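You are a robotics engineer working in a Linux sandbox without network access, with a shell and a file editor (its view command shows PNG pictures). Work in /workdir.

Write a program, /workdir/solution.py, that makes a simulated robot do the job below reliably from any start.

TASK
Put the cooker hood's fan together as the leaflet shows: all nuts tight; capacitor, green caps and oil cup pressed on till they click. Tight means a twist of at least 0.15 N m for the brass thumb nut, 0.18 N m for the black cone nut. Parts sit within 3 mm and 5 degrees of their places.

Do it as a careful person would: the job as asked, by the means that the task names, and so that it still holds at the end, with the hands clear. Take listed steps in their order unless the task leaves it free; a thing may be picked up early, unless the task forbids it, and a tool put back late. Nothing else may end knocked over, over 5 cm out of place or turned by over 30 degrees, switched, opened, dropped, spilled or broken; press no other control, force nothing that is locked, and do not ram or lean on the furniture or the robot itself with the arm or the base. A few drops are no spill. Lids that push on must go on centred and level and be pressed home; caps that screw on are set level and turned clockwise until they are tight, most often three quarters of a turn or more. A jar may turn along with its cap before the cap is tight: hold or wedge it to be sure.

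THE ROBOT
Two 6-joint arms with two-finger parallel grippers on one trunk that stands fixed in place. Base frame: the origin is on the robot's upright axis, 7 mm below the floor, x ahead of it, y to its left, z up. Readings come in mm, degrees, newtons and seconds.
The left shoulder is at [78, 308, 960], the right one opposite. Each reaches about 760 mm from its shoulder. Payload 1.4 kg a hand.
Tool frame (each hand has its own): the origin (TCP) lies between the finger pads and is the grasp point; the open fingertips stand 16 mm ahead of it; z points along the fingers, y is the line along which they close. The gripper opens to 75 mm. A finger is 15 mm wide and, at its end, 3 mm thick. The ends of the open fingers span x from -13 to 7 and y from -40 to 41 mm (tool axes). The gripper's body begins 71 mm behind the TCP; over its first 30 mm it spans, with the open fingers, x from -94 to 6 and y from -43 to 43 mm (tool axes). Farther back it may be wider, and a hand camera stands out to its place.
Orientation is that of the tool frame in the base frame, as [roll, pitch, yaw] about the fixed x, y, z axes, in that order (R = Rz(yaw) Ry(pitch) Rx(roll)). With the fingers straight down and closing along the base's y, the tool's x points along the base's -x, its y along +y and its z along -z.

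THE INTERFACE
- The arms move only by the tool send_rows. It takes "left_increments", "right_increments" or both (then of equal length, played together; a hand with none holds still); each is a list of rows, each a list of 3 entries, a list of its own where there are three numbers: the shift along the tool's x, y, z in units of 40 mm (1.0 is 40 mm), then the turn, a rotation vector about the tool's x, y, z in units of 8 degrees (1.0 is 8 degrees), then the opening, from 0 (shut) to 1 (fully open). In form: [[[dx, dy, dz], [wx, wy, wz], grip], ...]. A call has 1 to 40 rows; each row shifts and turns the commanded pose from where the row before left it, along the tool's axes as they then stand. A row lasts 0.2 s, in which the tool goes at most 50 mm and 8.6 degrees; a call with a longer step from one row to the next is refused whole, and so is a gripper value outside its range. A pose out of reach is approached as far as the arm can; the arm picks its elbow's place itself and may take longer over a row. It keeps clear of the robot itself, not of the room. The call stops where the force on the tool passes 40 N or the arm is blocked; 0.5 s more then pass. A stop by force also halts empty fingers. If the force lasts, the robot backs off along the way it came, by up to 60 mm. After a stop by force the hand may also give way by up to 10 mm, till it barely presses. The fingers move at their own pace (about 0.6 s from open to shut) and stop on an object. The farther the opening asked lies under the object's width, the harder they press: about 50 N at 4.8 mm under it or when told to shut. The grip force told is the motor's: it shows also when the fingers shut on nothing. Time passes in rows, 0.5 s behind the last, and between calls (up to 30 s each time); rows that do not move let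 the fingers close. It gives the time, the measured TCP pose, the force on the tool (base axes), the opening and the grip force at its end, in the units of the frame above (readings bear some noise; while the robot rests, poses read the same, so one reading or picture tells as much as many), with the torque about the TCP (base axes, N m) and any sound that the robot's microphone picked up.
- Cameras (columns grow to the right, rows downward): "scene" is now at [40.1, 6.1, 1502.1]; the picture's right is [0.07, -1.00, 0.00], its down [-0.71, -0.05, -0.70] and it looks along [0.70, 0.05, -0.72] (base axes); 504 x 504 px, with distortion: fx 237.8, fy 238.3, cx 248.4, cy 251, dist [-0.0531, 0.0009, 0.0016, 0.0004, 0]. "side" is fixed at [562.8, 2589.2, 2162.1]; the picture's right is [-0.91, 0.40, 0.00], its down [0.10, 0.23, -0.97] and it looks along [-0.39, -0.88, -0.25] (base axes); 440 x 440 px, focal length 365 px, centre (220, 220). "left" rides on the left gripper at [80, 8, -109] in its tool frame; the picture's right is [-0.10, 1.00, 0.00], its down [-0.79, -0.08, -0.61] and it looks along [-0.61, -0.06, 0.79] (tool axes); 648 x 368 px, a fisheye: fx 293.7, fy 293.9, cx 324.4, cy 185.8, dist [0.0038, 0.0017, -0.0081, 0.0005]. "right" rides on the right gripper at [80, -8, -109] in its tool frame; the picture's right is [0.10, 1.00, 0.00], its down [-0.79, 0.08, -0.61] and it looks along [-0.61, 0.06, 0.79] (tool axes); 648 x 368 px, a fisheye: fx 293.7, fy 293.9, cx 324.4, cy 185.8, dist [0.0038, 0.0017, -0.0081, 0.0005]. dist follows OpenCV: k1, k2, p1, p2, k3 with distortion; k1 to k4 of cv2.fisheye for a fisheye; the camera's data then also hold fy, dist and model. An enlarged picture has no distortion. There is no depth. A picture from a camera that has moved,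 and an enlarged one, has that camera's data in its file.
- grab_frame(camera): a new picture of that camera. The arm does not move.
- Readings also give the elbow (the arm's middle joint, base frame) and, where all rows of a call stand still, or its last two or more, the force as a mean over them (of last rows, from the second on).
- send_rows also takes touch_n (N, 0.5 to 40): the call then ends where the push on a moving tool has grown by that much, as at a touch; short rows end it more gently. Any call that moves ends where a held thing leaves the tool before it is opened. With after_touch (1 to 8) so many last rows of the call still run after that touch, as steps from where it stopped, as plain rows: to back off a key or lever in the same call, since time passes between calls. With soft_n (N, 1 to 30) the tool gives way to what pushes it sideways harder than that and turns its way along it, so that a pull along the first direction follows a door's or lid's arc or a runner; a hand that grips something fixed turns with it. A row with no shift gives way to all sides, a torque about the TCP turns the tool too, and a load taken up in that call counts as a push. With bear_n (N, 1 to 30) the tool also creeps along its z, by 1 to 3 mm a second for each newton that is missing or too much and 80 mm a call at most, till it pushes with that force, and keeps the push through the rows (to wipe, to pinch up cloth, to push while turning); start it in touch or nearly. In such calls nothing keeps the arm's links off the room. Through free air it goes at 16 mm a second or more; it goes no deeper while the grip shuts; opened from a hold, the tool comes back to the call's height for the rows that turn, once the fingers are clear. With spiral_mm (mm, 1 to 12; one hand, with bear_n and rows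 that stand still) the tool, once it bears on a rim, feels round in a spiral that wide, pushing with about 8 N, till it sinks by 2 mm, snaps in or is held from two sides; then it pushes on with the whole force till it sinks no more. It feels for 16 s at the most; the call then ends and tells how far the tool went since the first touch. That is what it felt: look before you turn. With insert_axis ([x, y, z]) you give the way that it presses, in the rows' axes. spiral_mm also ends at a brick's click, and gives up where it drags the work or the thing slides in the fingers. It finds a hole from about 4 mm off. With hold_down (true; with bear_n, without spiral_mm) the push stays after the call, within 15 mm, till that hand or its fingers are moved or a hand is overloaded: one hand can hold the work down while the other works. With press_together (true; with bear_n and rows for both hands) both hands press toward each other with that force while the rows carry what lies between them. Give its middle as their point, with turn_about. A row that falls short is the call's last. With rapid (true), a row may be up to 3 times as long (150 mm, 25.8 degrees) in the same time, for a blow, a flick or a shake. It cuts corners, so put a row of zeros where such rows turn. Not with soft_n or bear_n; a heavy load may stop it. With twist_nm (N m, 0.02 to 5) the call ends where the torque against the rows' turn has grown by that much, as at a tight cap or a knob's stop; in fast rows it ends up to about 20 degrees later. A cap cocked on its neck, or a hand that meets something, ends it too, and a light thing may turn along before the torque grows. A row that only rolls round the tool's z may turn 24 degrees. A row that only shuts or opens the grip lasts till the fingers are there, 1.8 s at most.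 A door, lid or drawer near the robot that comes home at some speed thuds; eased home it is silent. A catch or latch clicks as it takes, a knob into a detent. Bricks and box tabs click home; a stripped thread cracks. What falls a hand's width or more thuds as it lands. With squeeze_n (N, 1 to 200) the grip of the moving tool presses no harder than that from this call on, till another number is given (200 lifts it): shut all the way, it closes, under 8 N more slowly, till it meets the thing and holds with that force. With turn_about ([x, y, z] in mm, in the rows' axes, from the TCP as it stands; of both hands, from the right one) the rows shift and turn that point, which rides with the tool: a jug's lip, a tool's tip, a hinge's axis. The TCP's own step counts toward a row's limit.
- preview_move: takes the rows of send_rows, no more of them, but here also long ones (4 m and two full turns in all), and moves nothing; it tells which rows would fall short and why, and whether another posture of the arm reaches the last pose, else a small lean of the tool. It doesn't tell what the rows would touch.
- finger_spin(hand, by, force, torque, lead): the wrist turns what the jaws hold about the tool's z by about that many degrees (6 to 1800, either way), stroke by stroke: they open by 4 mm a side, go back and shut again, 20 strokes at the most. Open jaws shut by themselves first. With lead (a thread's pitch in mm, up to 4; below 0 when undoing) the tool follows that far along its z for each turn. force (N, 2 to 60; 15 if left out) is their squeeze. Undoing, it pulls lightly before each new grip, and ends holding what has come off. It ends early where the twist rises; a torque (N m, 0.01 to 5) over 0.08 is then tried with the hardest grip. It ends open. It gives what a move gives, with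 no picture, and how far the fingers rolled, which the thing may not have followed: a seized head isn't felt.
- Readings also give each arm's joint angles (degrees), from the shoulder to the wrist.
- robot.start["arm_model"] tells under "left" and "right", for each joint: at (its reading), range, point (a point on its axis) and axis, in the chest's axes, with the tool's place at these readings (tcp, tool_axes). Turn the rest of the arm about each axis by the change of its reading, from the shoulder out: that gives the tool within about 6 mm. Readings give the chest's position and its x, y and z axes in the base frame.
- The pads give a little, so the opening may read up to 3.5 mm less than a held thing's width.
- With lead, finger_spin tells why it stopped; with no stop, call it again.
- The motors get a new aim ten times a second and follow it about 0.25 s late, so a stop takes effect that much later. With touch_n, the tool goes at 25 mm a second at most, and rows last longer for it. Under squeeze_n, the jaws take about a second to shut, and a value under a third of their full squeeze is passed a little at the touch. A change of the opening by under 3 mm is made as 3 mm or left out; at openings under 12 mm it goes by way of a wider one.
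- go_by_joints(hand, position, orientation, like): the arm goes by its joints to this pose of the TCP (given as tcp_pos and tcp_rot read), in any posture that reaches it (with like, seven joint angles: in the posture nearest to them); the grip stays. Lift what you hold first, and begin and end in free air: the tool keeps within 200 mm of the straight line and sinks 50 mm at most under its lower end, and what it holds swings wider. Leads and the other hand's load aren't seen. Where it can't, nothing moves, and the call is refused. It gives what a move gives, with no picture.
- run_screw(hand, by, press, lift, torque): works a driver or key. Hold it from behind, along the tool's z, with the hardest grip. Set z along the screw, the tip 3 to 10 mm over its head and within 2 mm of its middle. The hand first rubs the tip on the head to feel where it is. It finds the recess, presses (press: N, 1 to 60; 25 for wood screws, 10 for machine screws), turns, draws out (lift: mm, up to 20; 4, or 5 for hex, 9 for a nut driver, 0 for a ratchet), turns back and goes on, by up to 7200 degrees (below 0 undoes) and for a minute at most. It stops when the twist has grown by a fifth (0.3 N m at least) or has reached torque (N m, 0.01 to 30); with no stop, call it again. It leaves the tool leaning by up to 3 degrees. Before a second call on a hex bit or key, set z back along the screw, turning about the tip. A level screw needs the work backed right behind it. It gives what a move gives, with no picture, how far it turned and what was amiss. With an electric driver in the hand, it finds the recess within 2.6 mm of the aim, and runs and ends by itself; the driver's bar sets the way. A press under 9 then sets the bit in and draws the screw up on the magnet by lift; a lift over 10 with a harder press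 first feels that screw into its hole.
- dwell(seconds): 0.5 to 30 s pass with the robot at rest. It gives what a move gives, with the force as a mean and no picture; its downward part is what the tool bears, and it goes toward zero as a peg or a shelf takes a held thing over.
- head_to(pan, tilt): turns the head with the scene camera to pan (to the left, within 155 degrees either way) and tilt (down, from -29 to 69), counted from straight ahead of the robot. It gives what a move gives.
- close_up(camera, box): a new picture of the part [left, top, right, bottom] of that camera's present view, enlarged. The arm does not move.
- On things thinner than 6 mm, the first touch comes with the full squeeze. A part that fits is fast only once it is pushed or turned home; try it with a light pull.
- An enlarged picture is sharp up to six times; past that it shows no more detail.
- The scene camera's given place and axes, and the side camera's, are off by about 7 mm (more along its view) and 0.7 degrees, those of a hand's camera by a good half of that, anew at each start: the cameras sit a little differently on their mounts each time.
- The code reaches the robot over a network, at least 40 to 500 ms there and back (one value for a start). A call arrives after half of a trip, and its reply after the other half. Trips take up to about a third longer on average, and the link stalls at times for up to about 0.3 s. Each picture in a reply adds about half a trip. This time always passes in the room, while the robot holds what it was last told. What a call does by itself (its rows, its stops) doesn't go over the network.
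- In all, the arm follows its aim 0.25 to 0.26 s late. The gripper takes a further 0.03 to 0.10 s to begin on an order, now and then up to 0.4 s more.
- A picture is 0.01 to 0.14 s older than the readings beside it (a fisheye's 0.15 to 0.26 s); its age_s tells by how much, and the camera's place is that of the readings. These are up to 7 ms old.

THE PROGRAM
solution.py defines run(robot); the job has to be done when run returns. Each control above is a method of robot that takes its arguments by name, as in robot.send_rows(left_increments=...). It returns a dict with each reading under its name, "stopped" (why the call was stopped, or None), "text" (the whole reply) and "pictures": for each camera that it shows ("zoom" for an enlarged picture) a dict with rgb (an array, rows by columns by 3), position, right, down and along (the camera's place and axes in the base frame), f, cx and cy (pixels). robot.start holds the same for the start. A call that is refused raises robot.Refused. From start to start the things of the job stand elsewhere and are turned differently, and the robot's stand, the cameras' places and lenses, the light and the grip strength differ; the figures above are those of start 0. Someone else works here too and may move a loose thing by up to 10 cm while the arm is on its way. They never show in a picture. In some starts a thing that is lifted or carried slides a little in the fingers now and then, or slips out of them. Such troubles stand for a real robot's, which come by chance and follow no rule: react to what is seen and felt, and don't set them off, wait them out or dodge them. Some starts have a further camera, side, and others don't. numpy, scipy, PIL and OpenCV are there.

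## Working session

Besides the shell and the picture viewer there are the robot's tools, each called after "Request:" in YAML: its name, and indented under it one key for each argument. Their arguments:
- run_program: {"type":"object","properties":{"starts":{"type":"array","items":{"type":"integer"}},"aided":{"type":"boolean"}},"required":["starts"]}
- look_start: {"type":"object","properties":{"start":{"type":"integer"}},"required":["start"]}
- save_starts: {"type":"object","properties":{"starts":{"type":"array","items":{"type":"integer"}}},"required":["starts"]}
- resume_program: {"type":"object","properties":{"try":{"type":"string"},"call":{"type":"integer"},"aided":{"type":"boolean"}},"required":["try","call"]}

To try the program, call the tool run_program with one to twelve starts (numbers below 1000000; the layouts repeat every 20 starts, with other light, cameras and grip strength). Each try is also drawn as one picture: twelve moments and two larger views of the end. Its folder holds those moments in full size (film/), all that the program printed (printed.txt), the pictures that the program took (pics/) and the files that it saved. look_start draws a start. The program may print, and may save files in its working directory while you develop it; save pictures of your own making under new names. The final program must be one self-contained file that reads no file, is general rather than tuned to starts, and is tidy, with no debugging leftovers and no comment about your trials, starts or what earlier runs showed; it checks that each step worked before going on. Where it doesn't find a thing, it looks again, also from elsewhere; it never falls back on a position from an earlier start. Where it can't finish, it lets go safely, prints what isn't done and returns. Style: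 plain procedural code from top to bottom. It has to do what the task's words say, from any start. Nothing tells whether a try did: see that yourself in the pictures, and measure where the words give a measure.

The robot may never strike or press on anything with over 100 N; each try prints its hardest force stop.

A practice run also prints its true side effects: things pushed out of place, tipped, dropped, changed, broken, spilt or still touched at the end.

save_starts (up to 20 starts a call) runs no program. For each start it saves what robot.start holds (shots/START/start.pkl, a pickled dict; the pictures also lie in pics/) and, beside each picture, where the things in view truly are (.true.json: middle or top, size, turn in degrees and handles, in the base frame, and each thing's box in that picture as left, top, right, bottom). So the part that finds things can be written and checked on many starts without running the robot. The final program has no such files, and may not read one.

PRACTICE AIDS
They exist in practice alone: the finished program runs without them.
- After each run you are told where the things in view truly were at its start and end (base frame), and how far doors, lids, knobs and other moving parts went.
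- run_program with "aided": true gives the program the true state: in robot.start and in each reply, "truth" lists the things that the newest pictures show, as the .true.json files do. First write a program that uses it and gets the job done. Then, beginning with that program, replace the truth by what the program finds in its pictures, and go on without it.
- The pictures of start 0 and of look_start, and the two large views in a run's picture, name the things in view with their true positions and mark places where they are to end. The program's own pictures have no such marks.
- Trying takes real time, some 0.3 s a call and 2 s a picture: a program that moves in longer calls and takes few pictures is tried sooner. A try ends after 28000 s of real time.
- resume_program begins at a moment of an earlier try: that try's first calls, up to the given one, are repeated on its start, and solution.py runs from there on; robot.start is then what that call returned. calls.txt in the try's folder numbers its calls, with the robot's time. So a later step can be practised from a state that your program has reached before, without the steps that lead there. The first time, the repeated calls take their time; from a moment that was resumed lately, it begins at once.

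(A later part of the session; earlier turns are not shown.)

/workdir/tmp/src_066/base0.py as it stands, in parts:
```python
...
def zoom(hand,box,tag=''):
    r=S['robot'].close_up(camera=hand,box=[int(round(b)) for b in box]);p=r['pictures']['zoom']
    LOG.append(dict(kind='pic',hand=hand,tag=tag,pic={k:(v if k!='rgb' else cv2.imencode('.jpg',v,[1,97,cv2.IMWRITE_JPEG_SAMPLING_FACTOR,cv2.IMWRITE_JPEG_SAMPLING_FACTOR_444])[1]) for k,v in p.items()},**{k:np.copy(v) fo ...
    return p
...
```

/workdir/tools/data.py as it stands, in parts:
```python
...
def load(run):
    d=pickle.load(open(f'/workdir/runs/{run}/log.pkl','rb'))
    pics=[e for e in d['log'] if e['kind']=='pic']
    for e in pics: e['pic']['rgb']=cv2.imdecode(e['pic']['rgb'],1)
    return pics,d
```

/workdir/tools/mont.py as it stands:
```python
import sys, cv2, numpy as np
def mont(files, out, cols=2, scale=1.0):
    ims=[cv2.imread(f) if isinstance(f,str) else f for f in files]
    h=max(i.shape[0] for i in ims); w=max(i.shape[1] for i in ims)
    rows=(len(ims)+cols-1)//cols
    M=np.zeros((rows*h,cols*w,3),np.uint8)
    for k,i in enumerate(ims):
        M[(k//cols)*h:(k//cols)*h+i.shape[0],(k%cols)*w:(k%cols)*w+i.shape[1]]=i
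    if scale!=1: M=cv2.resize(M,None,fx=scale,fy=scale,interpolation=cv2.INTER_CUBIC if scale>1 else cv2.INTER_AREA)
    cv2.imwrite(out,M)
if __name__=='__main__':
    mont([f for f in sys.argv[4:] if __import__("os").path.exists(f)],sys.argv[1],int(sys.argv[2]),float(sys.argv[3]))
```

Request:
run_program:
  starts: [272,273,274,275,276,277,278,279,280,281,283,285]

```text
start 272: the program ran to its end; ended at 2809 s after 1258 calls; force stops 0; side effects: hf guard is still touched; picture: runs/066_start272/film.png
truly, at the start (base frame, mm): fan back plate middle [522.0, 198.0, 808.0], turned 13.0 degrees; fan motor middle [458.0, -152.0, 790.0], turned -170.0 degrees; rubber mount middle [429.0, 432.0, 759.0], turned 71.0 degrees; rubber mount middle [294.0, 382.0, 749.0], turned -114.0 degrees; rubber mount middle [347.0, 664.0, 749.0], turned 31.0 degrees; white shaft spacer middle [373.0, 26.0, 749.0], turned -135.0 degrees; fan impeller middle [645.0, -14.0, 774.0], turned -78.0 degrees; fan housing middle [556.0, 573.0, 814.0], turned -164.0 degrees; grease guard middle [737.0, -208.0, 774.0], turned -54.0 degrees; brass thumb nut middle [305.0, 648.0, 752.0], turned 36.0 degrees; brass thumb nut middle [338.0, 533.0, 762.0], turned 42.0 degrees; brass thumb nut middle [272.0, 606.0, 762.0], turned -168.0 degrees; black cone nut middle [446.0, -315.0, 758.0], turned -58.0 degrees; green push cap middle [371.0, 423.0, 762.0], turned 146.0 degrees; green push cap middle [595.0, 407.0, 762.0], turned 154.0 degrees; green push cap middle [389.0, 351.0, 762.0], turned -106.0 degrees
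truly, at the end (base frame, mm): fan back plate middle [439.0, 174.0, 808.0], turned 18.0 degrees; fan motor middle [454.0, 170.0, 804.0], turned -103.0 degrees; rubber mount middle [499.0, 161.0, 761.0], turned 41.0 degrees; rubber mount middle [421.0, 233.0, 761.0], turned -161.0 degrees; rubber mount middle [397.0, 129.0, 761.0], turned -4.0 degrees; white shaft spacer middle [438.0, 174.0, 807.0], turned -77.0 degrees; fan impeller middle [439.0, 174.0, 834.0], turned -64.0 degrees; fan housing middle [439.0, 173.0, 816.0], turned 18.0 degrees; grease guard middle [265.0, -390.0, 1038.0], turned -96.0 degrees; brass thumb nut middle [397.0, 129.0, 780.0], turned -14.0 degrees; brass thumb nut middle [500.0, 161.0, 780.0], turned -41.0 degrees; brass thumb nut middle [421.0, 233.0, 780.0], turned 67.0 degrees; black cone nut middle [438.0, 174.0, 846.0], turned -43.0 degrees; green push cap middle [518.0, 235.0, 873.0], turned 120.0 degrees; green push cap middle [469.0, 79.0, 873.0], turned 67.0 degrees; brown oil cup middle [587.0, -292.0, 764.0], turned -100.0 degrees
Stopped: the grease guard was not found. Not done: grease guard, oil cup.

start 273: the program ran to its end; ended at 2528 s after 1246 calls; force stops 0; side effects: none; picture: runs/066_start273/film.png
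truly, at the start (base frame, mm): fan back plate middle [554.0, -70.0, 808.0], turned -97.0 degrees; fan motor middle [347.0, -257.0, 790.0], turned 58.0 degrees; rubber mount middle [361.0, 113.0, 749.0], turned -29.0 degrees; rubber mount middle [501.0, 76.0, 752.0], turned 172.0 degrees; rubber mount middle [420.0, 224.0, 759.0], turned -97.0 degrees; white shaft spacer middle [529.0, -458.0, 759.0], turned 73.0 degrees; fan impeller middle [556.0, -304.0, 774.0], turned 160.0 degrees; fan housing middle [618.0, 368.0, 814.0], turned -44.0 degrees; grease guard middle [621.0, -527.0, 771.0], turned 84.0 degrees; brass thumb nut middle [427.0, 278.0, 762.0], turned -97.0 degrees; brass thumb nut middle [417.0, 346.0, 762.0], turned 83.0 degrees; brass thumb nut middle [428.0, 397.0, 762.0], turned -64.0 degrees; black cone nut middle [526.0, -516.0, 768.0], turned 174.0 degrees; green push cap middle [522.0, 143.0, 762.0], turned -169.0 degrees; green push cap middle [594.0, 152.0, 762.0], turned 127.0 degrees; green push cap middle [569.0, 70.0, 751.0], turned 170.0 degrees
truly, at the end (base frame, mm): fan back plate middle [442.0, -41.0, 808.0], turned -97.0 degrees; fan motor middle [432.0, -54.0, 804.0], turned 143.0 degrees; rubber mount middle [503.0, -48.0, 761.0], turned -20.0 degrees; rubber mount middle [406.0, -91.0, 761.0], turned -51.0 degrees; white shaft spacer middle [441.0, -42.0, 807.0], turned 112.0 degrees; fan impeller middle [441.0, -42.0, 834.0], turned -163.0 degrees; fan housing middle [439.0, -41.0, 816.0], turned -97.0 degrees; grease guard middle [441.0, -41.0, 890.0], turned 149.0 degrees; brass thumb nut middle [417.0, 16.0, 780.0], turned -150.0 degrees; brass thumb nut middle [503.0, -48.0, 780.0], turned 19.0 degrees; brass thumb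 nut middle [405.0, -91.0, 780.0], turned -149.0 degrees; black cone nut middle [441.0, -41.0, 846.0], turned -133.0 degrees; green push cap middle [487.0, 48.0, 872.0], turned 142.0 degrees; green push cap middle [465.0, -138.0, 872.0], turned -160.0 degrees; brown oil cup middle [441.0, -41.0, 911.0], turned 155.0 degrees; black capacitor middle [347.0, -121.0, 772.0], turned 84.0 degrees
All parts are on. The thumb nuts and the cone nut took 0.35, 0.39, 0.48, 0.50 N m.
All push fits clicked.

start 274: the program ran to its end; ended at 2397 s after 1260 calls; force stops 0; side effects: none; picture: runs/066_start274/film.png
truly, at the start (base frame, mm): fan back plate middle [447.0, 201.0, 812.0], turned -82.0 degrees; fan motor middle [409.0, -7.0, 793.0], turned -84.0 degrees; rubber mount middle [407.0, 401.0, 763.0], turned 37.0 degrees; rubber mount middle [601.0, 394.0, 763.0], turned -27.0 degrees; rubber mount middle [367.0, 482.0, 763.0], turned -116.0 degrees; white shaft spacer middle [335.0, -115.0, 753.0], turned 165.0 degrees; fan impeller middle [589.0, -17.0, 778.0], turned -85.0 degrees; fan housing middle [590.0, 589.0, 818.0], turned 88.0 degrees; grease guard middle [609.0, -186.0, 778.0], turned -85.0 degrees; brass thumb nut middle [306.0, 557.0, 766.0], turned 61.0 degrees; brass thumb nut middle [295.0, 687.0, 756.0], turned -17.0 degrees; brass thumb nut middle [399.0, 679.0, 756.0], turned 11.0 degrees; black cone nut middle [516.0, -139.0, 772.0], turned -23.0 degrees; green push cap middle [296.0, 357.0, 756.0], turned 1.0 degrees; green push cap middle [490.0, 433.0, 766.0], turned 13.0 degrees; green push cap middle [461.0, 350.0, 766.0], turned -177.0 degrees
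truly, at the end (base frame, mm): fan back plate middle [417.0, 189.0, 812.0], turned -90.0 degrees; fan motor middle [432.0, 189.0, 807.0], turned -90.0 degrees; rubber mount middle [385.0, 243.0, 765.0], turned -8.0 degrees; rubber mount middle [386.0, 135.0, 765.0], turned -92.0 degrees; rubber mount middle [478.0, 189.0, 765.0], turned -162.0 degrees; white shaft spacer middle [416.0, 189.0, 811.0], turned 160.0 degrees; fan impeller middle [416.0, 188.0, 838.0], turned -53.0 degrees; fan housing middle [415.0, 189.0, 820.0], turned -89.0 degrees; grease guard middle [416.0, 188.0, 894.0], turned -10.0 degrees; brass thumb nut middle [479.0, 189.0, 784.0], turned -14.0 degrees; brass thumb nut middle [385.0, 242.0, 784.0], turned -57.0 degrees; brass thumb nut middle [386.0, 135.0, 784.0], turned -16.0 degrees; black cone nut middle [416.0, 189.0, 850.0], turned -7.0 degrees; green push cap middle [452.0, 95.0, 876.0], turned -114.0 degrees; green push cap middle [317.0, 188.0, 876.0], turned -16.0 degrees; green push cap middle [450.0, 283.0, 876.0], turned 159.0 degrees
All parts are on. The thumb nuts and the cone nut took 0.40, 0.35, 0.31, 0.51 N m.
All push fits clicked.

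start 275: the program ran to its end; ended at 2300 s after 1181 calls; force stops 0; side effects: none; picture: runs/066_start275/film.png
truly, at the start (base frame, mm): fan back plate middle [542.0, 205.0, 807.0], turned -81.0 degrees; fan motor middle [455.0, -21.0, 788.0], turned 163.0 degrees; rubber mount middle [488.0, 371.0, 758.0], turned 83.0 degrees; rubber mount middle [342.0, 405.0, 758.0], turned -81.0 degrees; rubber mount middle [335.0, 452.0, 758.0], turned -81.0 degrees; white shaft spacer middle [485.0, -141.0, 758.0], turned 131.0 degrees; fan impeller middle [651.0, -73.0, 773.0], turned 109.0 degrees; fan housing middle [483.0, 510.0, 813.0], turned -81.0 degrees; grease guard middle [692.0, -259.0, 771.0], turned -118.0 degrees; brass thumb nut middle [319.0, 501.0, 761.0], turned 165.0 degrees; brass thumb nut middle [389.0, 652.0, 761.0], turned -62.0 degrees; brass thumb nut middle [295.0, 652.0, 752.0], turned 103.0 degrees; black cone nut middle [392.0, -197.0, 757.0], turned -151.0 degrees; green push cap middle [650.0, 402.0, 750.0], turned 82.0 degrees; green push cap middle [294.0, 431.0, 751.0], turned -29.0 degrees; green push cap middle [528.0, 344.0, 750.0], turned -160.0 degrees
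truly, at the end (base frame, mm): fan back plate middle [439.0, 171.0, 807.0], turned -82.0 degrees; fan motor middle [432.0, 157.0, 802.0], turned 158.0 degrees; rubber mount middle [416.0, 114.0, 760.0], turned 31.0 degrees; rubber mount middle [400.0, 220.0, 760.0], turned -124.0 degrees; rubber mount middle [499.0, 180.0, 760.0], turned -53.0 degrees; white shaft spacer middle [437.0, 171.0, 806.0], turned 138.0 degrees; fan impeller middle [438.0, 172.0, 833.0], turned 131.0 degrees; fan housing middle [436.0, 171.0, 815.0], turned -82.0 degrees; grease guard middle [437.0, 171.0, 889.0], turned -58.0 degrees; brass thumb nut middle [400.0, 220.0, 779.0], turned 37.0 degrees; brass thumb nut middle [416.0, 114.0, 779.0], turned -82.0 degrees; brass thumb nut middle [500.0, 180.0, 779.0], turned -22.0 degrees; black cone nut middle [438.0, 172.0, 845.0], turned -128.0 degrees; green push cap middle [486.0, 83.0, 871.0], turned -143.0 degrees; green push cap middle [459.0, 269.0, 871.0], turned -65.0 degrees; brown oil cup middle [437.0, 171.0, 909.0], turned -146.0 degrees
All parts are on. The thumb nuts and the cone nut took 0.38, 0.38, 0.26, 0.50 N m.
All push fits clicked.

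start 276: the program ran to its end; ended at 2440 s after 1251 calls; force stops 0; side effects: none; picture: runs/066_start276/film.png
truly, at the start (base frame, mm): fan back plate middle [613.0, 120.0, 800.0], turned 176.0 degrees; fan motor middle [401.0, -121.0, 781.0], turned 14.0 degrees; rubber mount middle [410.0, 256.0, 741.0], turned -114.0 degrees; rubber mount middle [655.0, 294.0, 751.0], turned 126.0 degrees; rubber mount middle [457.0, 399.0, 751.0], turned -92.0 degrees; white shaft spacer middle [457.0, -335.0, 751.0], turned 109.0 degrees; fan impeller middle [605.0, -143.0, 766.0], turned 167.0 degrees; fan housing middle [643.0, 496.0, 806.0], turned 129.0 degrees; grease guard middle [704.0, -335.0, 762.0], turned 17.0 degrees; brass thumb nut middle [459.0, 453.0, 754.0], turned -92.0 degrees; brass thumb nut middle [461.0, 545.0, 754.0], turned 25.0 degrees; brass thumb nut middle [460.0, 609.0, 744.0], turned 100.0 degrees; black cone nut middle [441.0, -246.0, 760.0], turned 72.0 degrees; green push cap middle [420.0, 424.0, 744.0], turned 72.0 degrees; green push cap middle [449.0, 313.0, 754.0], turned -84.0 degrees; green push cap middle [704.0, 272.0, 754.0], turned 51.0 degrees
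truly, at the end (base frame, mm): fan back plate middle [503.0, 96.0, 800.0], turned 170.0 degrees; fan motor middle [490.0, 106.0, 795.0], turned 50.0 degrees; rubber mount middle [492.0, 35.0, 753.0], turned -156.0 degrees; rubber mount middle [455.0, 137.0, 753.0], turned 88.0 degrees; rubber mount middle [561.0, 117.0, 753.0], turned -122.0 degrees; white shaft spacer middle [502.0, 97.0, 799.0], turned 160.0 degrees; fan impeller middle [502.0, 96.0, 826.0], turned 172.0 degrees; fan housing middle [503.0, 98.0, 808.0], turned 170.0 degrees; grease guard middle [504.0, 96.0, 882.0], turned 75.0 degrees; brass thumb nut middle [492.0, 35.0, 772.0], turned 109.0 degrees; brass thumb nut middle [562.0, 117.0, 772.0], turned -3.0 degrees; black cone nut middle [502.0, 96.0, 838.0], turned 82.0 degrees; green push cap middle [405.0, 79.0, 864.0], turned 31.0 degrees; green push cap middle [590.0, 46.0, 864.0], turned -106.0 degrees; green push cap middle [521.0, 194.0, 864.0], turned 42.0 degrees; brown oil cup middle [504.0, 96.0, 902.0], turned 35.0 degrees
All parts are on. The thumb nuts and the cone nut took 0.24, 0.44, 0.34, 0.35 N m.
All push fits clicked.

start 277: the program ran to its end; ended at 2479 s after 1297 calls; force stops 0; side effects: none; picture: runs/066_start277/film.png
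truly, at the start (base frame, mm): fan back plate middle [567.0, -41.0, 811.0], turned -99.0 degrees; fan motor middle [422.0, -270.0, 792.0], turned -95.0 degrees; rubber mount middle [524.0, 168.0, 762.0], turned 116.0 degrees; rubber mount middle [362.0, 275.0, 752.0], turned 147.0 degrees; rubber mount middle [406.0, 455.0, 752.0], turned -132.0 degrees; white shaft spacer middle [487.0, -375.0, 762.0], turned -165.0 degrees; fan impeller middle [597.0, -275.0, 777.0], turned -95.0 degrees; fan housing middle [572.0, 302.0, 817.0], turned -93.0 degrees; grease guard middle [634.0, -476.0, 777.0], turned 118.0 degrees; brass thumb nut middle [406.0, 295.0, 765.0], turned -93.0 degrees; brass thumb nut middle [416.0, 245.0, 765.0], turned -167.0 degrees; brass thumb nut middle [496.0, 459.0, 755.0], turned 72.0 degrees; black cone nut middle [392.0, -400.0, 771.0], turned -88.0 degrees; green push cap middle [443.0, 118.0, 765.0], turned 88.0 degrees; green push cap middle [370.0, 341.0, 755.0], turned -8.0 degrees; green push cap middle [676.0, 120.0, 765.0], turned -163.0 degrees
truly, at the end (base frame, mm): fan back plate middle [456.0, -17.0, 811.0], turned -94.0 degrees; fan motor middle [471.0, -19.0, 806.0], turned -94.0 degrees; rubber mount middle [421.0, -68.0, 764.0], turned 53.0 degrees; rubber mount middle [517.0, -21.0, 764.0], turned 113.0 degrees; rubber mount middle [428.0, 39.0, 764.0], turned 131.0 degrees; white shaft spacer middle [455.0, -18.0, 810.0], turned -126.0 degrees; fan impeller middle [456.0, -18.0, 837.0], turned -56.0 degrees; fan housing middle [454.0, -17.0, 819.0], turned -94.0 degrees; grease guard middle [455.0, -18.0, 893.0], turned 175.0 degrees; brass thumb nut middle [518.0, -21.0, 783.0], turned -143.0 degrees; brass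 thumb nut middle [429.0, 38.0, 783.0], turned 160.0 degrees; brass thumb nut middle [421.0, -69.0, 783.0], turned -21.0 degrees; black cone nut middle [455.0, -18.0, 849.0], turned -44.0 degrees; green push cap middle [497.0, 74.0, 875.0], turned 126.0 degrees; green push cap middle [484.0, -113.0, 875.0], turned -60.0 degrees; green push cap middle [356.0, -10.0, 875.0], turned 176.0 degrees
All parts are on. The thumb nuts and the cone nut took 0.39, 0.37, 0.30, 0.52 N m.
All push fits clicked.

start 278: the program ran to its end; ended at 2361 s after 1320 calls; force stops 0; side effects: none; picture: runs/066_start278/film.png
truly, at the start (base frame, mm): fan back plate middle [510.0, 225.0, 805.0], turned -82.0 degrees; fan motor middle [380.0, -36.0, 786.0], turned -86.0 degrees; rubber mount middle [352.0, 427.0, 756.0], turned -146.0 degrees; rubber mount middle [293.0, 261.0, 746.0], turned -124.0 degrees; rubber mount middle [323.0, 690.0, 746.0], turned 107.0 degrees; white shaft spacer middle [452.0, -213.0, 756.0], turned 45.0 degrees; fan impeller middle [596.0, 3.0, 771.0], turned -83.0 degrees; fan housing middle [576.0, 613.0, 811.0], turned 74.0 degrees; grease guard middle [669.0, -227.0, 768.0], turned -9.0 degrees; brass thumb nut middle [309.0, 497.0, 759.0], turned 33.0 degrees; brass thumb nut middle [307.0, 579.0, 759.0], turned -83.0 degrees; brass thumb nut middle [286.0, 662.0, 759.0], turned -36.0 degrees; black cone nut middle [361.0, -250.0, 755.0], turned -145.0 degrees; green push cap middle [595.0, 411.0, 759.0], turned -75.0 degrees; green push cap middle [332.0, 365.0, 759.0], turned 3.0 degrees; green push cap middle [367.0, 376.0, 759.0], turned -61.0 degrees
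truly, at the end (base frame, mm): fan back plate middle [421.0, 187.0, 805.0], turned -85.0 degrees; fan motor middle [436.0, 188.0, 800.0], turned -85.0 degrees; rubber mount middle [385.0, 239.0, 758.0], turned 172.0 degrees; rubber mount middle [393.0, 131.0, 758.0], turned -34.0 degrees; rubber mount middle [482.0, 192.0, 758.0], turned 38.0 degrees; white shaft spacer middle [420.0, 187.0, 803.0], turned 91.0 degrees; fan impeller middle [420.0, 187.0, 830.0], turned -71.0 degrees; fan housing middle [418.0, 187.0, 813.0], turned -85.0 degrees; grease guard middle [419.0, 187.0, 887.0], turned 36.0 degrees; brass thumb nut middle [394.0, 131.0, 777.0], turned -19.0 degrees; brass thumb nut middle [386.0, 238.0, 777.0], turned -168.0 degrees; brass thumb nut middle [483.0, 192.0, 776.0], turned -129.0 degrees; black cone nut middle [420.0, 187.0, 842.0], turned -132.0 degrees; green push cap middle [321.0, 179.0, 869.0], turned -144.0 degrees; green push cap middle [462.0, 96.0, 869.0], turned -68.0 degrees; green push cap middle [447.0, 284.0, 869.0], turned -88.0 degrees
All parts are on. The thumb nuts and the cone nut took 0.30, 0.46, 0.36, 0.46 N m.
All push fits clicked.

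start 279: the program ran to its end; ended at 2152 s after 1113 calls; force stops 0; side effects: none; picture: runs/066_start279/film.png
truly, at the start (base frame, mm): fan back plate middle [535.0, 235.0, 810.0], turned -83.0 degrees; fan motor middle [393.0, -27.0, 791.0], turned 17.0 degrees; rubber mount middle [378.0, 400.0, 761.0], turned -87.0 degrees; rubber mount middle [538.0, 383.0, 761.0], turned -26.0 degrees; rubber mount middle [337.0, 486.0, 761.0], turned 85.0 degrees; white shaft spacer middle [351.0, -198.0, 753.0], turned -86.0 degrees; fan impeller middle [572.0, -3.0, 776.0], turned -117.0 degrees; fan housing middle [494.0, 618.0, 816.0], turned -106.0 degrees; grease guard middle [659.0, -233.0, 774.0], turned 150.0 degrees; brass thumb nut middle [312.0, 537.0, 764.0], turned -84.0 degrees; brass thumb nut middle [306.0, 616.0, 764.0], turned 117.0 degrees; brass thumb nut middle [296.0, 693.0, 754.0], turned -96.0 degrees; black cone nut middle [469.0, -287.0, 758.0], turned -168.0 degrees; green push cap middle [607.0, 435.0, 764.0], turned 167.0 degrees; green push cap middle [283.0, 372.0, 754.0], turned -54.0 degrees; green push cap middle [554.0, 441.0, 764.0], turned -61.0 degrees
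truly, at the end (base frame, mm): fan back plate middle [433.0, 188.0, 810.0], turned -86.0 degrees; fan motor middle [424.0, 202.0, 805.0], turned 34.0 degrees; rubber mount middle [495.0, 192.0, 763.0], turned -127.0 degrees; rubber mount middle [405.0, 133.0, 763.0], turned -11.0 degrees; rubber mount middle [399.0, 241.0, 763.0], turned 36.0 degrees; white shaft spacer middle [432.0, 188.0, 809.0], turned 86.0 degrees; fan impeller middle [433.0, 188.0, 836.0], turned -114.0 degrees; fan housing middle [431.0, 188.0, 818.0], turned -86.0 degrees; grease guard middle [433.0, 188.0, 892.0], turned -155.0 degrees; brass thumb nut middle [406.0, 133.0, 782.0], turned -114.0 degrees; brass thumb nut middle [399.0, 240.0, 782.0], turned 20.0 degrees; brass thumb nut middle [495.0, 192.0, 782.0], turned 152.0 degrees; black cone nut middle [433.0, 189.0, 848.0], turned -99.0 degrees; green push cap middle [334.0, 182.0, 874.0], turned 98.0 degrees; green push cap middle [474.0, 97.0, 874.0], turned -169.0 degrees; green push cap middle [462.0, 284.0, 874.0], turned -142.0 degrees
All parts are on. The thumb nuts and the cone nut took 0.34, 0.32, 0.32, 0.63 N m.
All push fits clicked.

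start 280: the program ran to its end; ended at 2262 s after 1253 calls; force stops 0; side effects: none; picture: runs/066_start280/film.png
truly, at the start (base frame, mm): fan back plate middle [544.0, 72.0, 800.0], turned -88.0 degrees; fan motor middle [473.0, -179.0, 782.0], turned -84.0 degrees; rubber mount middle [342.0, 222.0, 741.0], turned -1.0 degrees; rubber mount middle [308.0, 516.0, 741.0], turned 102.0 degrees; rubber mount middle [396.0, 344.0, 751.0], turned 98.0 degrees; white shaft spacer middle [420.0, -320.0, 751.0], turned -28.0 degrees; fan impeller middle [618.0, -148.0, 766.0], turned 107.0 degrees; fan housing middle [526.0, 424.0, 806.0], turned -84.0 degrees; grease guard middle [686.0, -360.0, 766.0], turned -135.0 degrees; brass thumb nut middle [357.0, 481.0, 754.0], turned -172.0 degrees; brass thumb nut middle [444.0, 562.0, 744.0], turned -107.0 degrees; brass thumb nut middle [380.0, 442.0, 754.0], turned 92.0 degrees; black cone nut middle [416.0, -430.0, 755.0], turned -109.0 degrees; green push cap middle [408.0, 195.0, 743.0], turned 5.0 degrees; green push cap middle [638.0, 298.0, 754.0], turned -145.0 degrees; green push cap middle [320.0, 377.0, 744.0], turned 121.0 degrees
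truly, at the end (base frame, mm): fan back plate middle [445.0, 42.0, 800.0], turned -88.0 degrees; fan motor middle [460.0, 43.0, 796.0], turned -88.0 degrees; rubber mount middle [411.0, 95.0, 753.0], turned -28.0 degrees; rubber mount middle [507.0, 44.0, 753.0], turned 84.0 degrees; rubber mount middle [415.0, -12.0, 753.0], turned 43.0 degrees; white shaft spacer middle [444.0, 42.0, 799.0], turned 27.0 degrees; fan impeller middle [444.0, 43.0, 826.0], turned 116.0 degrees; fan housing middle [443.0, 43.0, 808.0], turned -88.0 degrees; grease guard middle [444.0, 42.0, 882.0], turned -85.0 degrees; brass thumb nut middle [507.0, 45.0, 772.0], turned 119.0 degrees; brass thumb nut middle [416.0, -13.0, 772.0], turned 64.0 degrees; brass thumb nut middle [412.0, 95.0, 772.0], turned -73.0 degrees; black cone nut middle [444.0, 43.0, 838.0], turned 20.0 degrees; green push cap middle [475.0, 137.0, 865.0], turned -90.0 degrees; green push cap middle [345.0, 38.0, 865.0], turned 126.0 degrees; green push cap middle [483.0, -50.0, 865.0], turned 30.0 degrees
All parts are on. The thumb nuts and the cone nut took 0.34, 0.37, 0.50, 0.72 N m.
All push fits clicked.

start 281: the program ran to its end; ended at 2422 s after 1075 calls; force stops 0; side effects: none; picture: runs/066_start281/film.png
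truly, at the start (base frame, mm): fan back plate middle [546.0, 50.0, 795.0], turned -85.0 degrees; fan motor middle [381.0, -194.0, 777.0], turned -93.0 degrees; rubber mount middle [612.0, 204.0, 746.0], turned 41.0 degrees; rubber mount middle [432.0, 223.0, 746.0], turned 62.0 degrees; rubber mount middle [379.0, 311.0, 746.0], turned 169.0 degrees; white shaft spacer middle [400.0, -452.0, 736.0], turned -110.0 degrees; fan impeller middle [596.0, -145.0, 761.0], turned 7.0 degrees; fan housing middle [519.0, 390.0, 801.0], turned -87.0 degrees; grease guard middle [700.0, -364.0, 759.0], turned 108.0 degrees; brass thumb nut middle [355.0, 365.0, 749.0], turned -87.0 degrees; brass thumb nut middle [369.0, 481.0, 749.0], turned -84.0 degrees; brass thumb nut middle [413.0, 540.0, 739.0], turned 91.0 degrees; black cone nut middle [398.0, -374.0, 755.0], turned 111.0 degrees; green push cap middle [316.0, 409.0, 739.0], turned 28.0 degrees; green push cap middle [314.0, 340.0, 739.0], turned -44.0 degrees; green push cap middle [622.0, 241.0, 749.0], turned 83.0 degrees
truly, at the end (base frame, mm): fan back plate middle [434.0, 29.0, 795.0], turned -88.0 degrees; fan motor middle [449.0, 29.0, 791.0], turned -88.0 degrees; rubber mount middle [401.0, 81.0, 748.0], turned 39.0 degrees; rubber mount middle [495.0, 31.0, 748.0], turned 175.0 degrees; fan impeller middle [433.0, 28.0, 821.0], turned 23.0 degrees; fan housing middle [432.0, 29.0, 803.0], turned -88.0 degrees; grease guard middle [433.0, 29.0, 877.0], turned 152.0 degrees; brass thumb nut middle [496.0, 31.0, 767.0], turned -64.0 degrees; brass thumb nut middle [401.0, 81.0, 767.0], turned -178.0 degrees; brass thumb nut middle [405.0, -26.0, 767.0], turned 54.0 degrees; black cone nut middle [433.0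, 28.0, 833.0], turned 160.0 degrees; green push cap middle [465.0, 124.0, 859.0], turned -71.0 degrees; green push cap middle [472.0, -64.0, 859.0], turned -148.0 degrees; green push cap middle [334.0, 25.0, 859.0], turned 28.0 degrees; brown oil cup middle [433.0, 29.0, 898.0], turned 86.0 degrees; black capacitor middle [352.0, -64.0, 759.0], turned 92.0 degrees
All parts are on. The thumb nuts and the cone nut took 0.32, 0.38, 0.55, 0.39 N m.
All push fits clicked.

start 283: the program ran to its end; ended at 2349 s after 1271 calls; force stops 0; side effects: none; picture: runs/066_start283/film.png
truly, at the start (base frame, mm): fan back plate middle [517.0, -14.0, 812.0], turned -86.0 degrees; fan motor middle [366.0, -259.0, 793.0], turned 54.0 degrees; rubber mount middle [314.0, 131.0, 756.0], turned -85.0 degrees; rubber mount middle [494.0, 131.0, 763.0], turned 179.0 degrees; rubber mount middle [433.0, 464.0, 753.0], turned 95.0 degrees; white shaft spacer middle [578.0, -346.0, 763.0], turned 101.0 degrees; fan impeller middle [585.0, -257.0, 778.0], turned -90.0 degrees; fan housing middle [513.0, 323.0, 818.0], turned -88.0 degrees; grease guard middle [682.0, -461.0, 775.0], turned 36.0 degrees; brass thumb nut middle [343.0, 275.0, 766.0], turned -24.0 degrees; brass thumb nut middle [387.0, 481.0, 756.0], turned 109.0 degrees; brass thumb nut middle [324.0, 345.0, 766.0], turned -129.0 degrees; black cone nut middle [411.0, -518.0, 766.0], turned -64.0 degrees; green push cap middle [359.0, 174.0, 766.0], turned 123.0 degrees; green push cap middle [605.0, 174.0, 766.0], turned -16.0 degrees; green push cap middle [340.0, 223.0, 766.0], turned -105.0 degrees
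truly, at the end (base frame, mm): fan back plate middle [417.0, 1.0, 812.0], turned -84.0 degrees; fan motor middle [410.0, -14.0, 807.0], turned 156.0 degrees; rubber mount middle [479.0, 7.0, 765.0], turned 162.0 degrees; rubber mount middle [392.0, -55.0, 765.0], turned 73.0 degrees; rubber mount middle [381.0, 52.0, 765.0], turned -15.0 degrees; white shaft spacer middle [417.0, 0.0, 811.0], turned -8.0 degrees; fan impeller middle [417.0, 1.0, 838.0], turned -53.0 degrees; fan housing middle [415.0, 1.0, 820.0], turned -84.0 degrees; grease guard middle [418.0, 2.0, 894.0], turned 93.0 degrees; brass thumb nut middle [381.0, 51.0, 784.0], turned -74.0 degrees; brass thumb nut middle [392.0, -55.0, 784.0], turned -58.0 degrees; brass thumb nut middle [479.0, 7.0, 784.0], turned 159.0 degrees; black cone nut middle [417.0, 0.0, 850.0], turned 57.0 degrees; green push cap middle [442.0, 98.0, 876.0], turned 113.0 degrees; green push cap middle [318.0, -9.0, 876.0], turned -61.0 degrees; green push cap middle [461.0, -89.0, 876.0], turned -120.0 degrees
All parts are on. The thumb nuts and the cone nut took 0.26, 0.31, 0.44, 0.45 N m.
All push fits clicked.

start 285: the program ran to its end; ended at 2297 s after 1159 calls; force stops 0; side effects: none; picture: runs/066_start285/film.png
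truly, at the start (base frame, mm): fan back plate middle [427.0, 80.0, 801.0], turned 100.0 degrees; fan motor middle [375.0, -165.0, 783.0], turned -81.0 degrees; rubber mount middle [179.0, 528.0, 742.0], turned 58.0 degrees; rubber mount middle [293.0, 225.0, 752.0], turned -69.0 degrees; rubber mount middle [275.0, 390.0, 752.0], turned 38.0 degrees; white shaft spacer middle [399.0, -352.0, 752.0], turned -63.0 degrees; fan impeller middle [547.0, -102.0, 767.0], turned -83.0 degrees; fan housing middle [444.0, 504.0, 807.0], turned 4.0 degrees; grease guard middle [663.0, -328.0, 764.0], turned -171.0 degrees; brass thumb nut middle [259.0, 539.0, 745.0], turned -57.0 degrees; brass thumb nut middle [236.0, 436.0, 755.0], turned -82.0 degrees; brass thumb nut middle [297.0, 469.0, 755.0], turned -120.0 degrees; black cone nut middle [333.0, -290.0, 761.0], turned 166.0 degrees; green push cap middle [581.0, 257.0, 744.0], turned 89.0 degrees; green push cap middle [323.0, 278.0, 755.0], turned 114.0 degrees; green push cap middle [450.0, 292.0, 755.0], turned 19.0 degrees
truly, at the end (base frame, mm): fan back plate middle [405.0, 68.0, 801.0], turned 100.0 degrees; fan motor middle [409.0, 83.0, 797.0], turned -20.0 degrees; rubber mount middle [343.0, 57.0, 754.0], turned -149.0 degrees; rubber mount middle [425.0, 126.0, 754.0], turned 4.0 degrees; rubber mount middle [444.0, 21.0, 754.0], turned -54.0 degrees; white shaft spacer middle [404.0, 68.0, 800.0], turned 7.0 degrees; fan impeller middle [404.0, 68.0, 827.0], turned -61.0 degrees; fan housing middle [406.0, 69.0, 809.0], turned 100.0 degrees; grease guard middle [403.0, 68.0, 883.0], turned -121.0 degrees; brass thumb nut middle [444.0, 20.0, 773.0], turned 145.0 degrees; brass thumb nut middle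 [344.0, 58.0, 773.0], turned 175.0 degrees; brass thumb nut middle [426.0, 126.0, 773.0], turned 25.0 degrees; black cone nut middle [404.0, 68.0, 839.0], turned -162.0 degrees; green push cap middle [503.0, 85.0, 865.0], turned -51.0 degrees; green push cap middle [355.0, 155.0, 865.0], turned 76.0 degrees; green push cap middle [387.0, -30.0, 865.0], turned -44.0 degrees
All parts are on. The thumb nuts and the cone nut took 0.49, 0.26, 0.25, 0.32 N m.
All push fits clicked.
```

```bash
cd /workdir
ls runs/066_start272/film | tr '\n' ' '; ls runs/066_start272/pics/*.png | wc -l; python3 - <<'EOF'
import glob,json
fs=sorted(glob.glob('/workdir/runs/066_start272/pics/*zoom.json'),key=lambda f:int(f.split('/')[-1].split('_')[0]))
for f in fs[-105:-68]:
    j=json.load(open(f));print(f.split('/')[-1][:-10],[round(x) for x in j['position']],round(j['f']),end=' | ')
EOF
```

```text
00_0s.png 01_54s.png 02_139s.png 03_259s.png 04_406s.png 05_636s.png 06_976s.png 07_1208s.png 08_1492s.png 09_1840s.png 10_2398s.png 11_2809s.png 396
1063 [283, 335, 860] 1656 | 1066 [234, 203, 999] 348 | 1067 [234, 203, 999] 1671 | 1069 [236, 202, 991] 1671 | 1074 [237, 202, 988] 346 | 1075 [237, 202, 988] 1671 | 1077 [239, 201, 980] 1671 | 1083 [235, 203, 972] 1671 | 1086 [235, 203, 997] 348 | 1087 [235, 203, 997] 1568 | 1089 [473, 392, 888] 1484 | 1091 [483, 382, 879] 1652 | 1099 [484, 383, 853] 1706 | 1105 [482, 382, 849] 1656 | 1109 [433, 186, 985] 357 | 1110 [433, 186, 985] 1656 | 1111 [433, 186, 985] 1656 | 1117 [435, 184, 977] 353 | 1118 [435, 184, 977] 1656 | 1122 [435, 184, 977] 1656 | 1124 [436, 184, 965] 1656 | 1129 [433, 184, 961] 1656 | 1132 [433, 186, 986] 352 | 1133 [433, 186, 986] 1550 | 1136 [529, -170, 891] 876 | 1138 [594, -200, 820] 632 | 1146 [594, -212, 793] 628 | 1153 [536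, -193, 920] 830 | 1155 [537, -222, 892] 776 | 1157 [604, -236, 822] 618 | 1163 [608, -244, 790] 594 | 1172 [533, -237, 912] 863 | 1174 [486, -212, 967] 392 | 1176 [446, -191, 915] 380 | 1178 [474, -178, 950] 390 | 1180 [423, -183, 980] 382 | 1183 [436, -349, 1017] 399 | 
```

View /workdir/runs/066_start272/film.png

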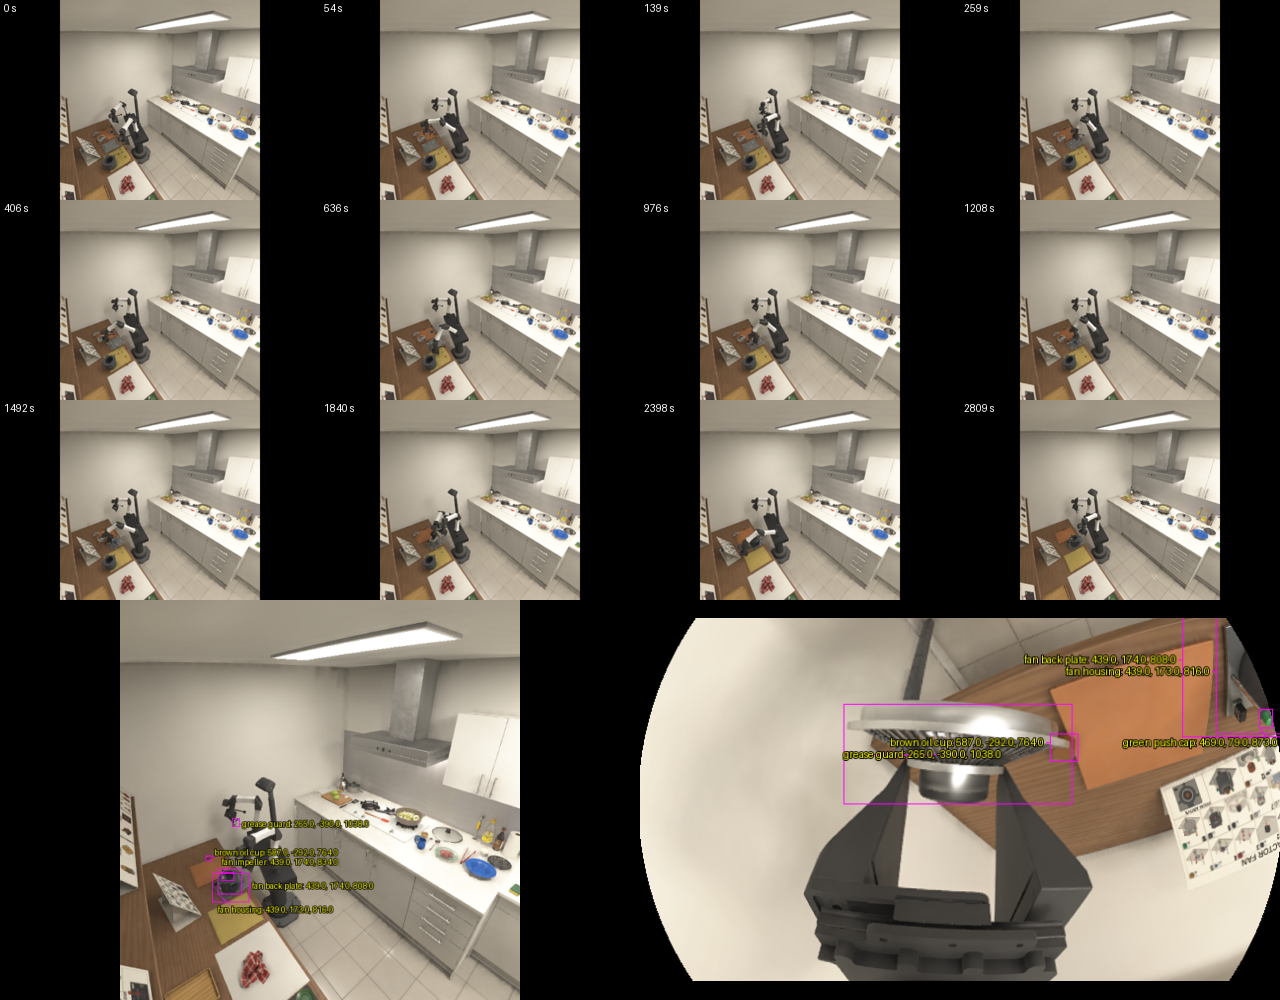

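```bash
cd /workdir; python3 tools/mont.py tmp/m.png 4 0.6 runs/066_start272/pics/{1136,1138,1146,1153,1155,1157,1163,1172}_zoom.png; sed -n 1136,1173p runs/066_start272/calls.txt | awk '{printf "%s %s %s | ", $1,$2,$4}'; python3 - <<'EOF'
import json,numpy as np
for n in (1138,1146,1157,1163):
    j=json.load(open('/workdir/runs/066_start272/pics/%d_zoom.json'%n));print(n,j['position'],np.round(j['along'],2))
EOF
```

```text
1136 2567.2 close_up | 1137 2570.1 send_rows | 1138 2570.5 close_up | 1139 2573.3 send_rows | 1140 2573.8 close_up | 1141 2576.5 send_rows | 1142 2577.0 close_up | 1143 2580.4 send_rows | 1144 2583.7 send_rows | 1145 2584.1 close_up | 1146 2587.1 send_rows | 1147 2587.6 close_up | 1148 2590.6 send_rows | 1149 2591.0 close_up | 1150 2593.8 send_rows | 1151 2594.3 close_up | 1152 2596.9 send_rows | 1153 2597.4 close_up | 1154 2600.0 send_rows | 1155 2600.4 close_up | 1156 2603.0 send_rows | 1157 2603.5 close_up | 1158 2606.4 send_rows | 1159 2606.9 close_up | 1160 2609.9 send_rows | 1161 2610.4 close_up | 1162 2613.4 send_rows | 1163 2613.8 close_up | 1164 2616.9 send_rows | 1165 2617.4 close_up | 1166 2629.2 send_rows | 1167 2633.1 send_rows | 1168 2633.6 close_up | 1169 2636.4 send_rows | 1170 2636.8 close_up | 1171 2639.7 send_rows | 1172 2640.1 close_up | 1173 2642.9 send_rows | 1138 [593.5, -200.5, 819.6] [ 1.   -0.05  0.06]
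1146 [594.5, -211.6, 793.1] [1.   0.02 0.05]
1157 [604.2, -235.7, 821.6] [0.98 0.18 0.09]
1163 [607.5, -244.3, 789.6] [0.97 0.24 0.1 ]
```

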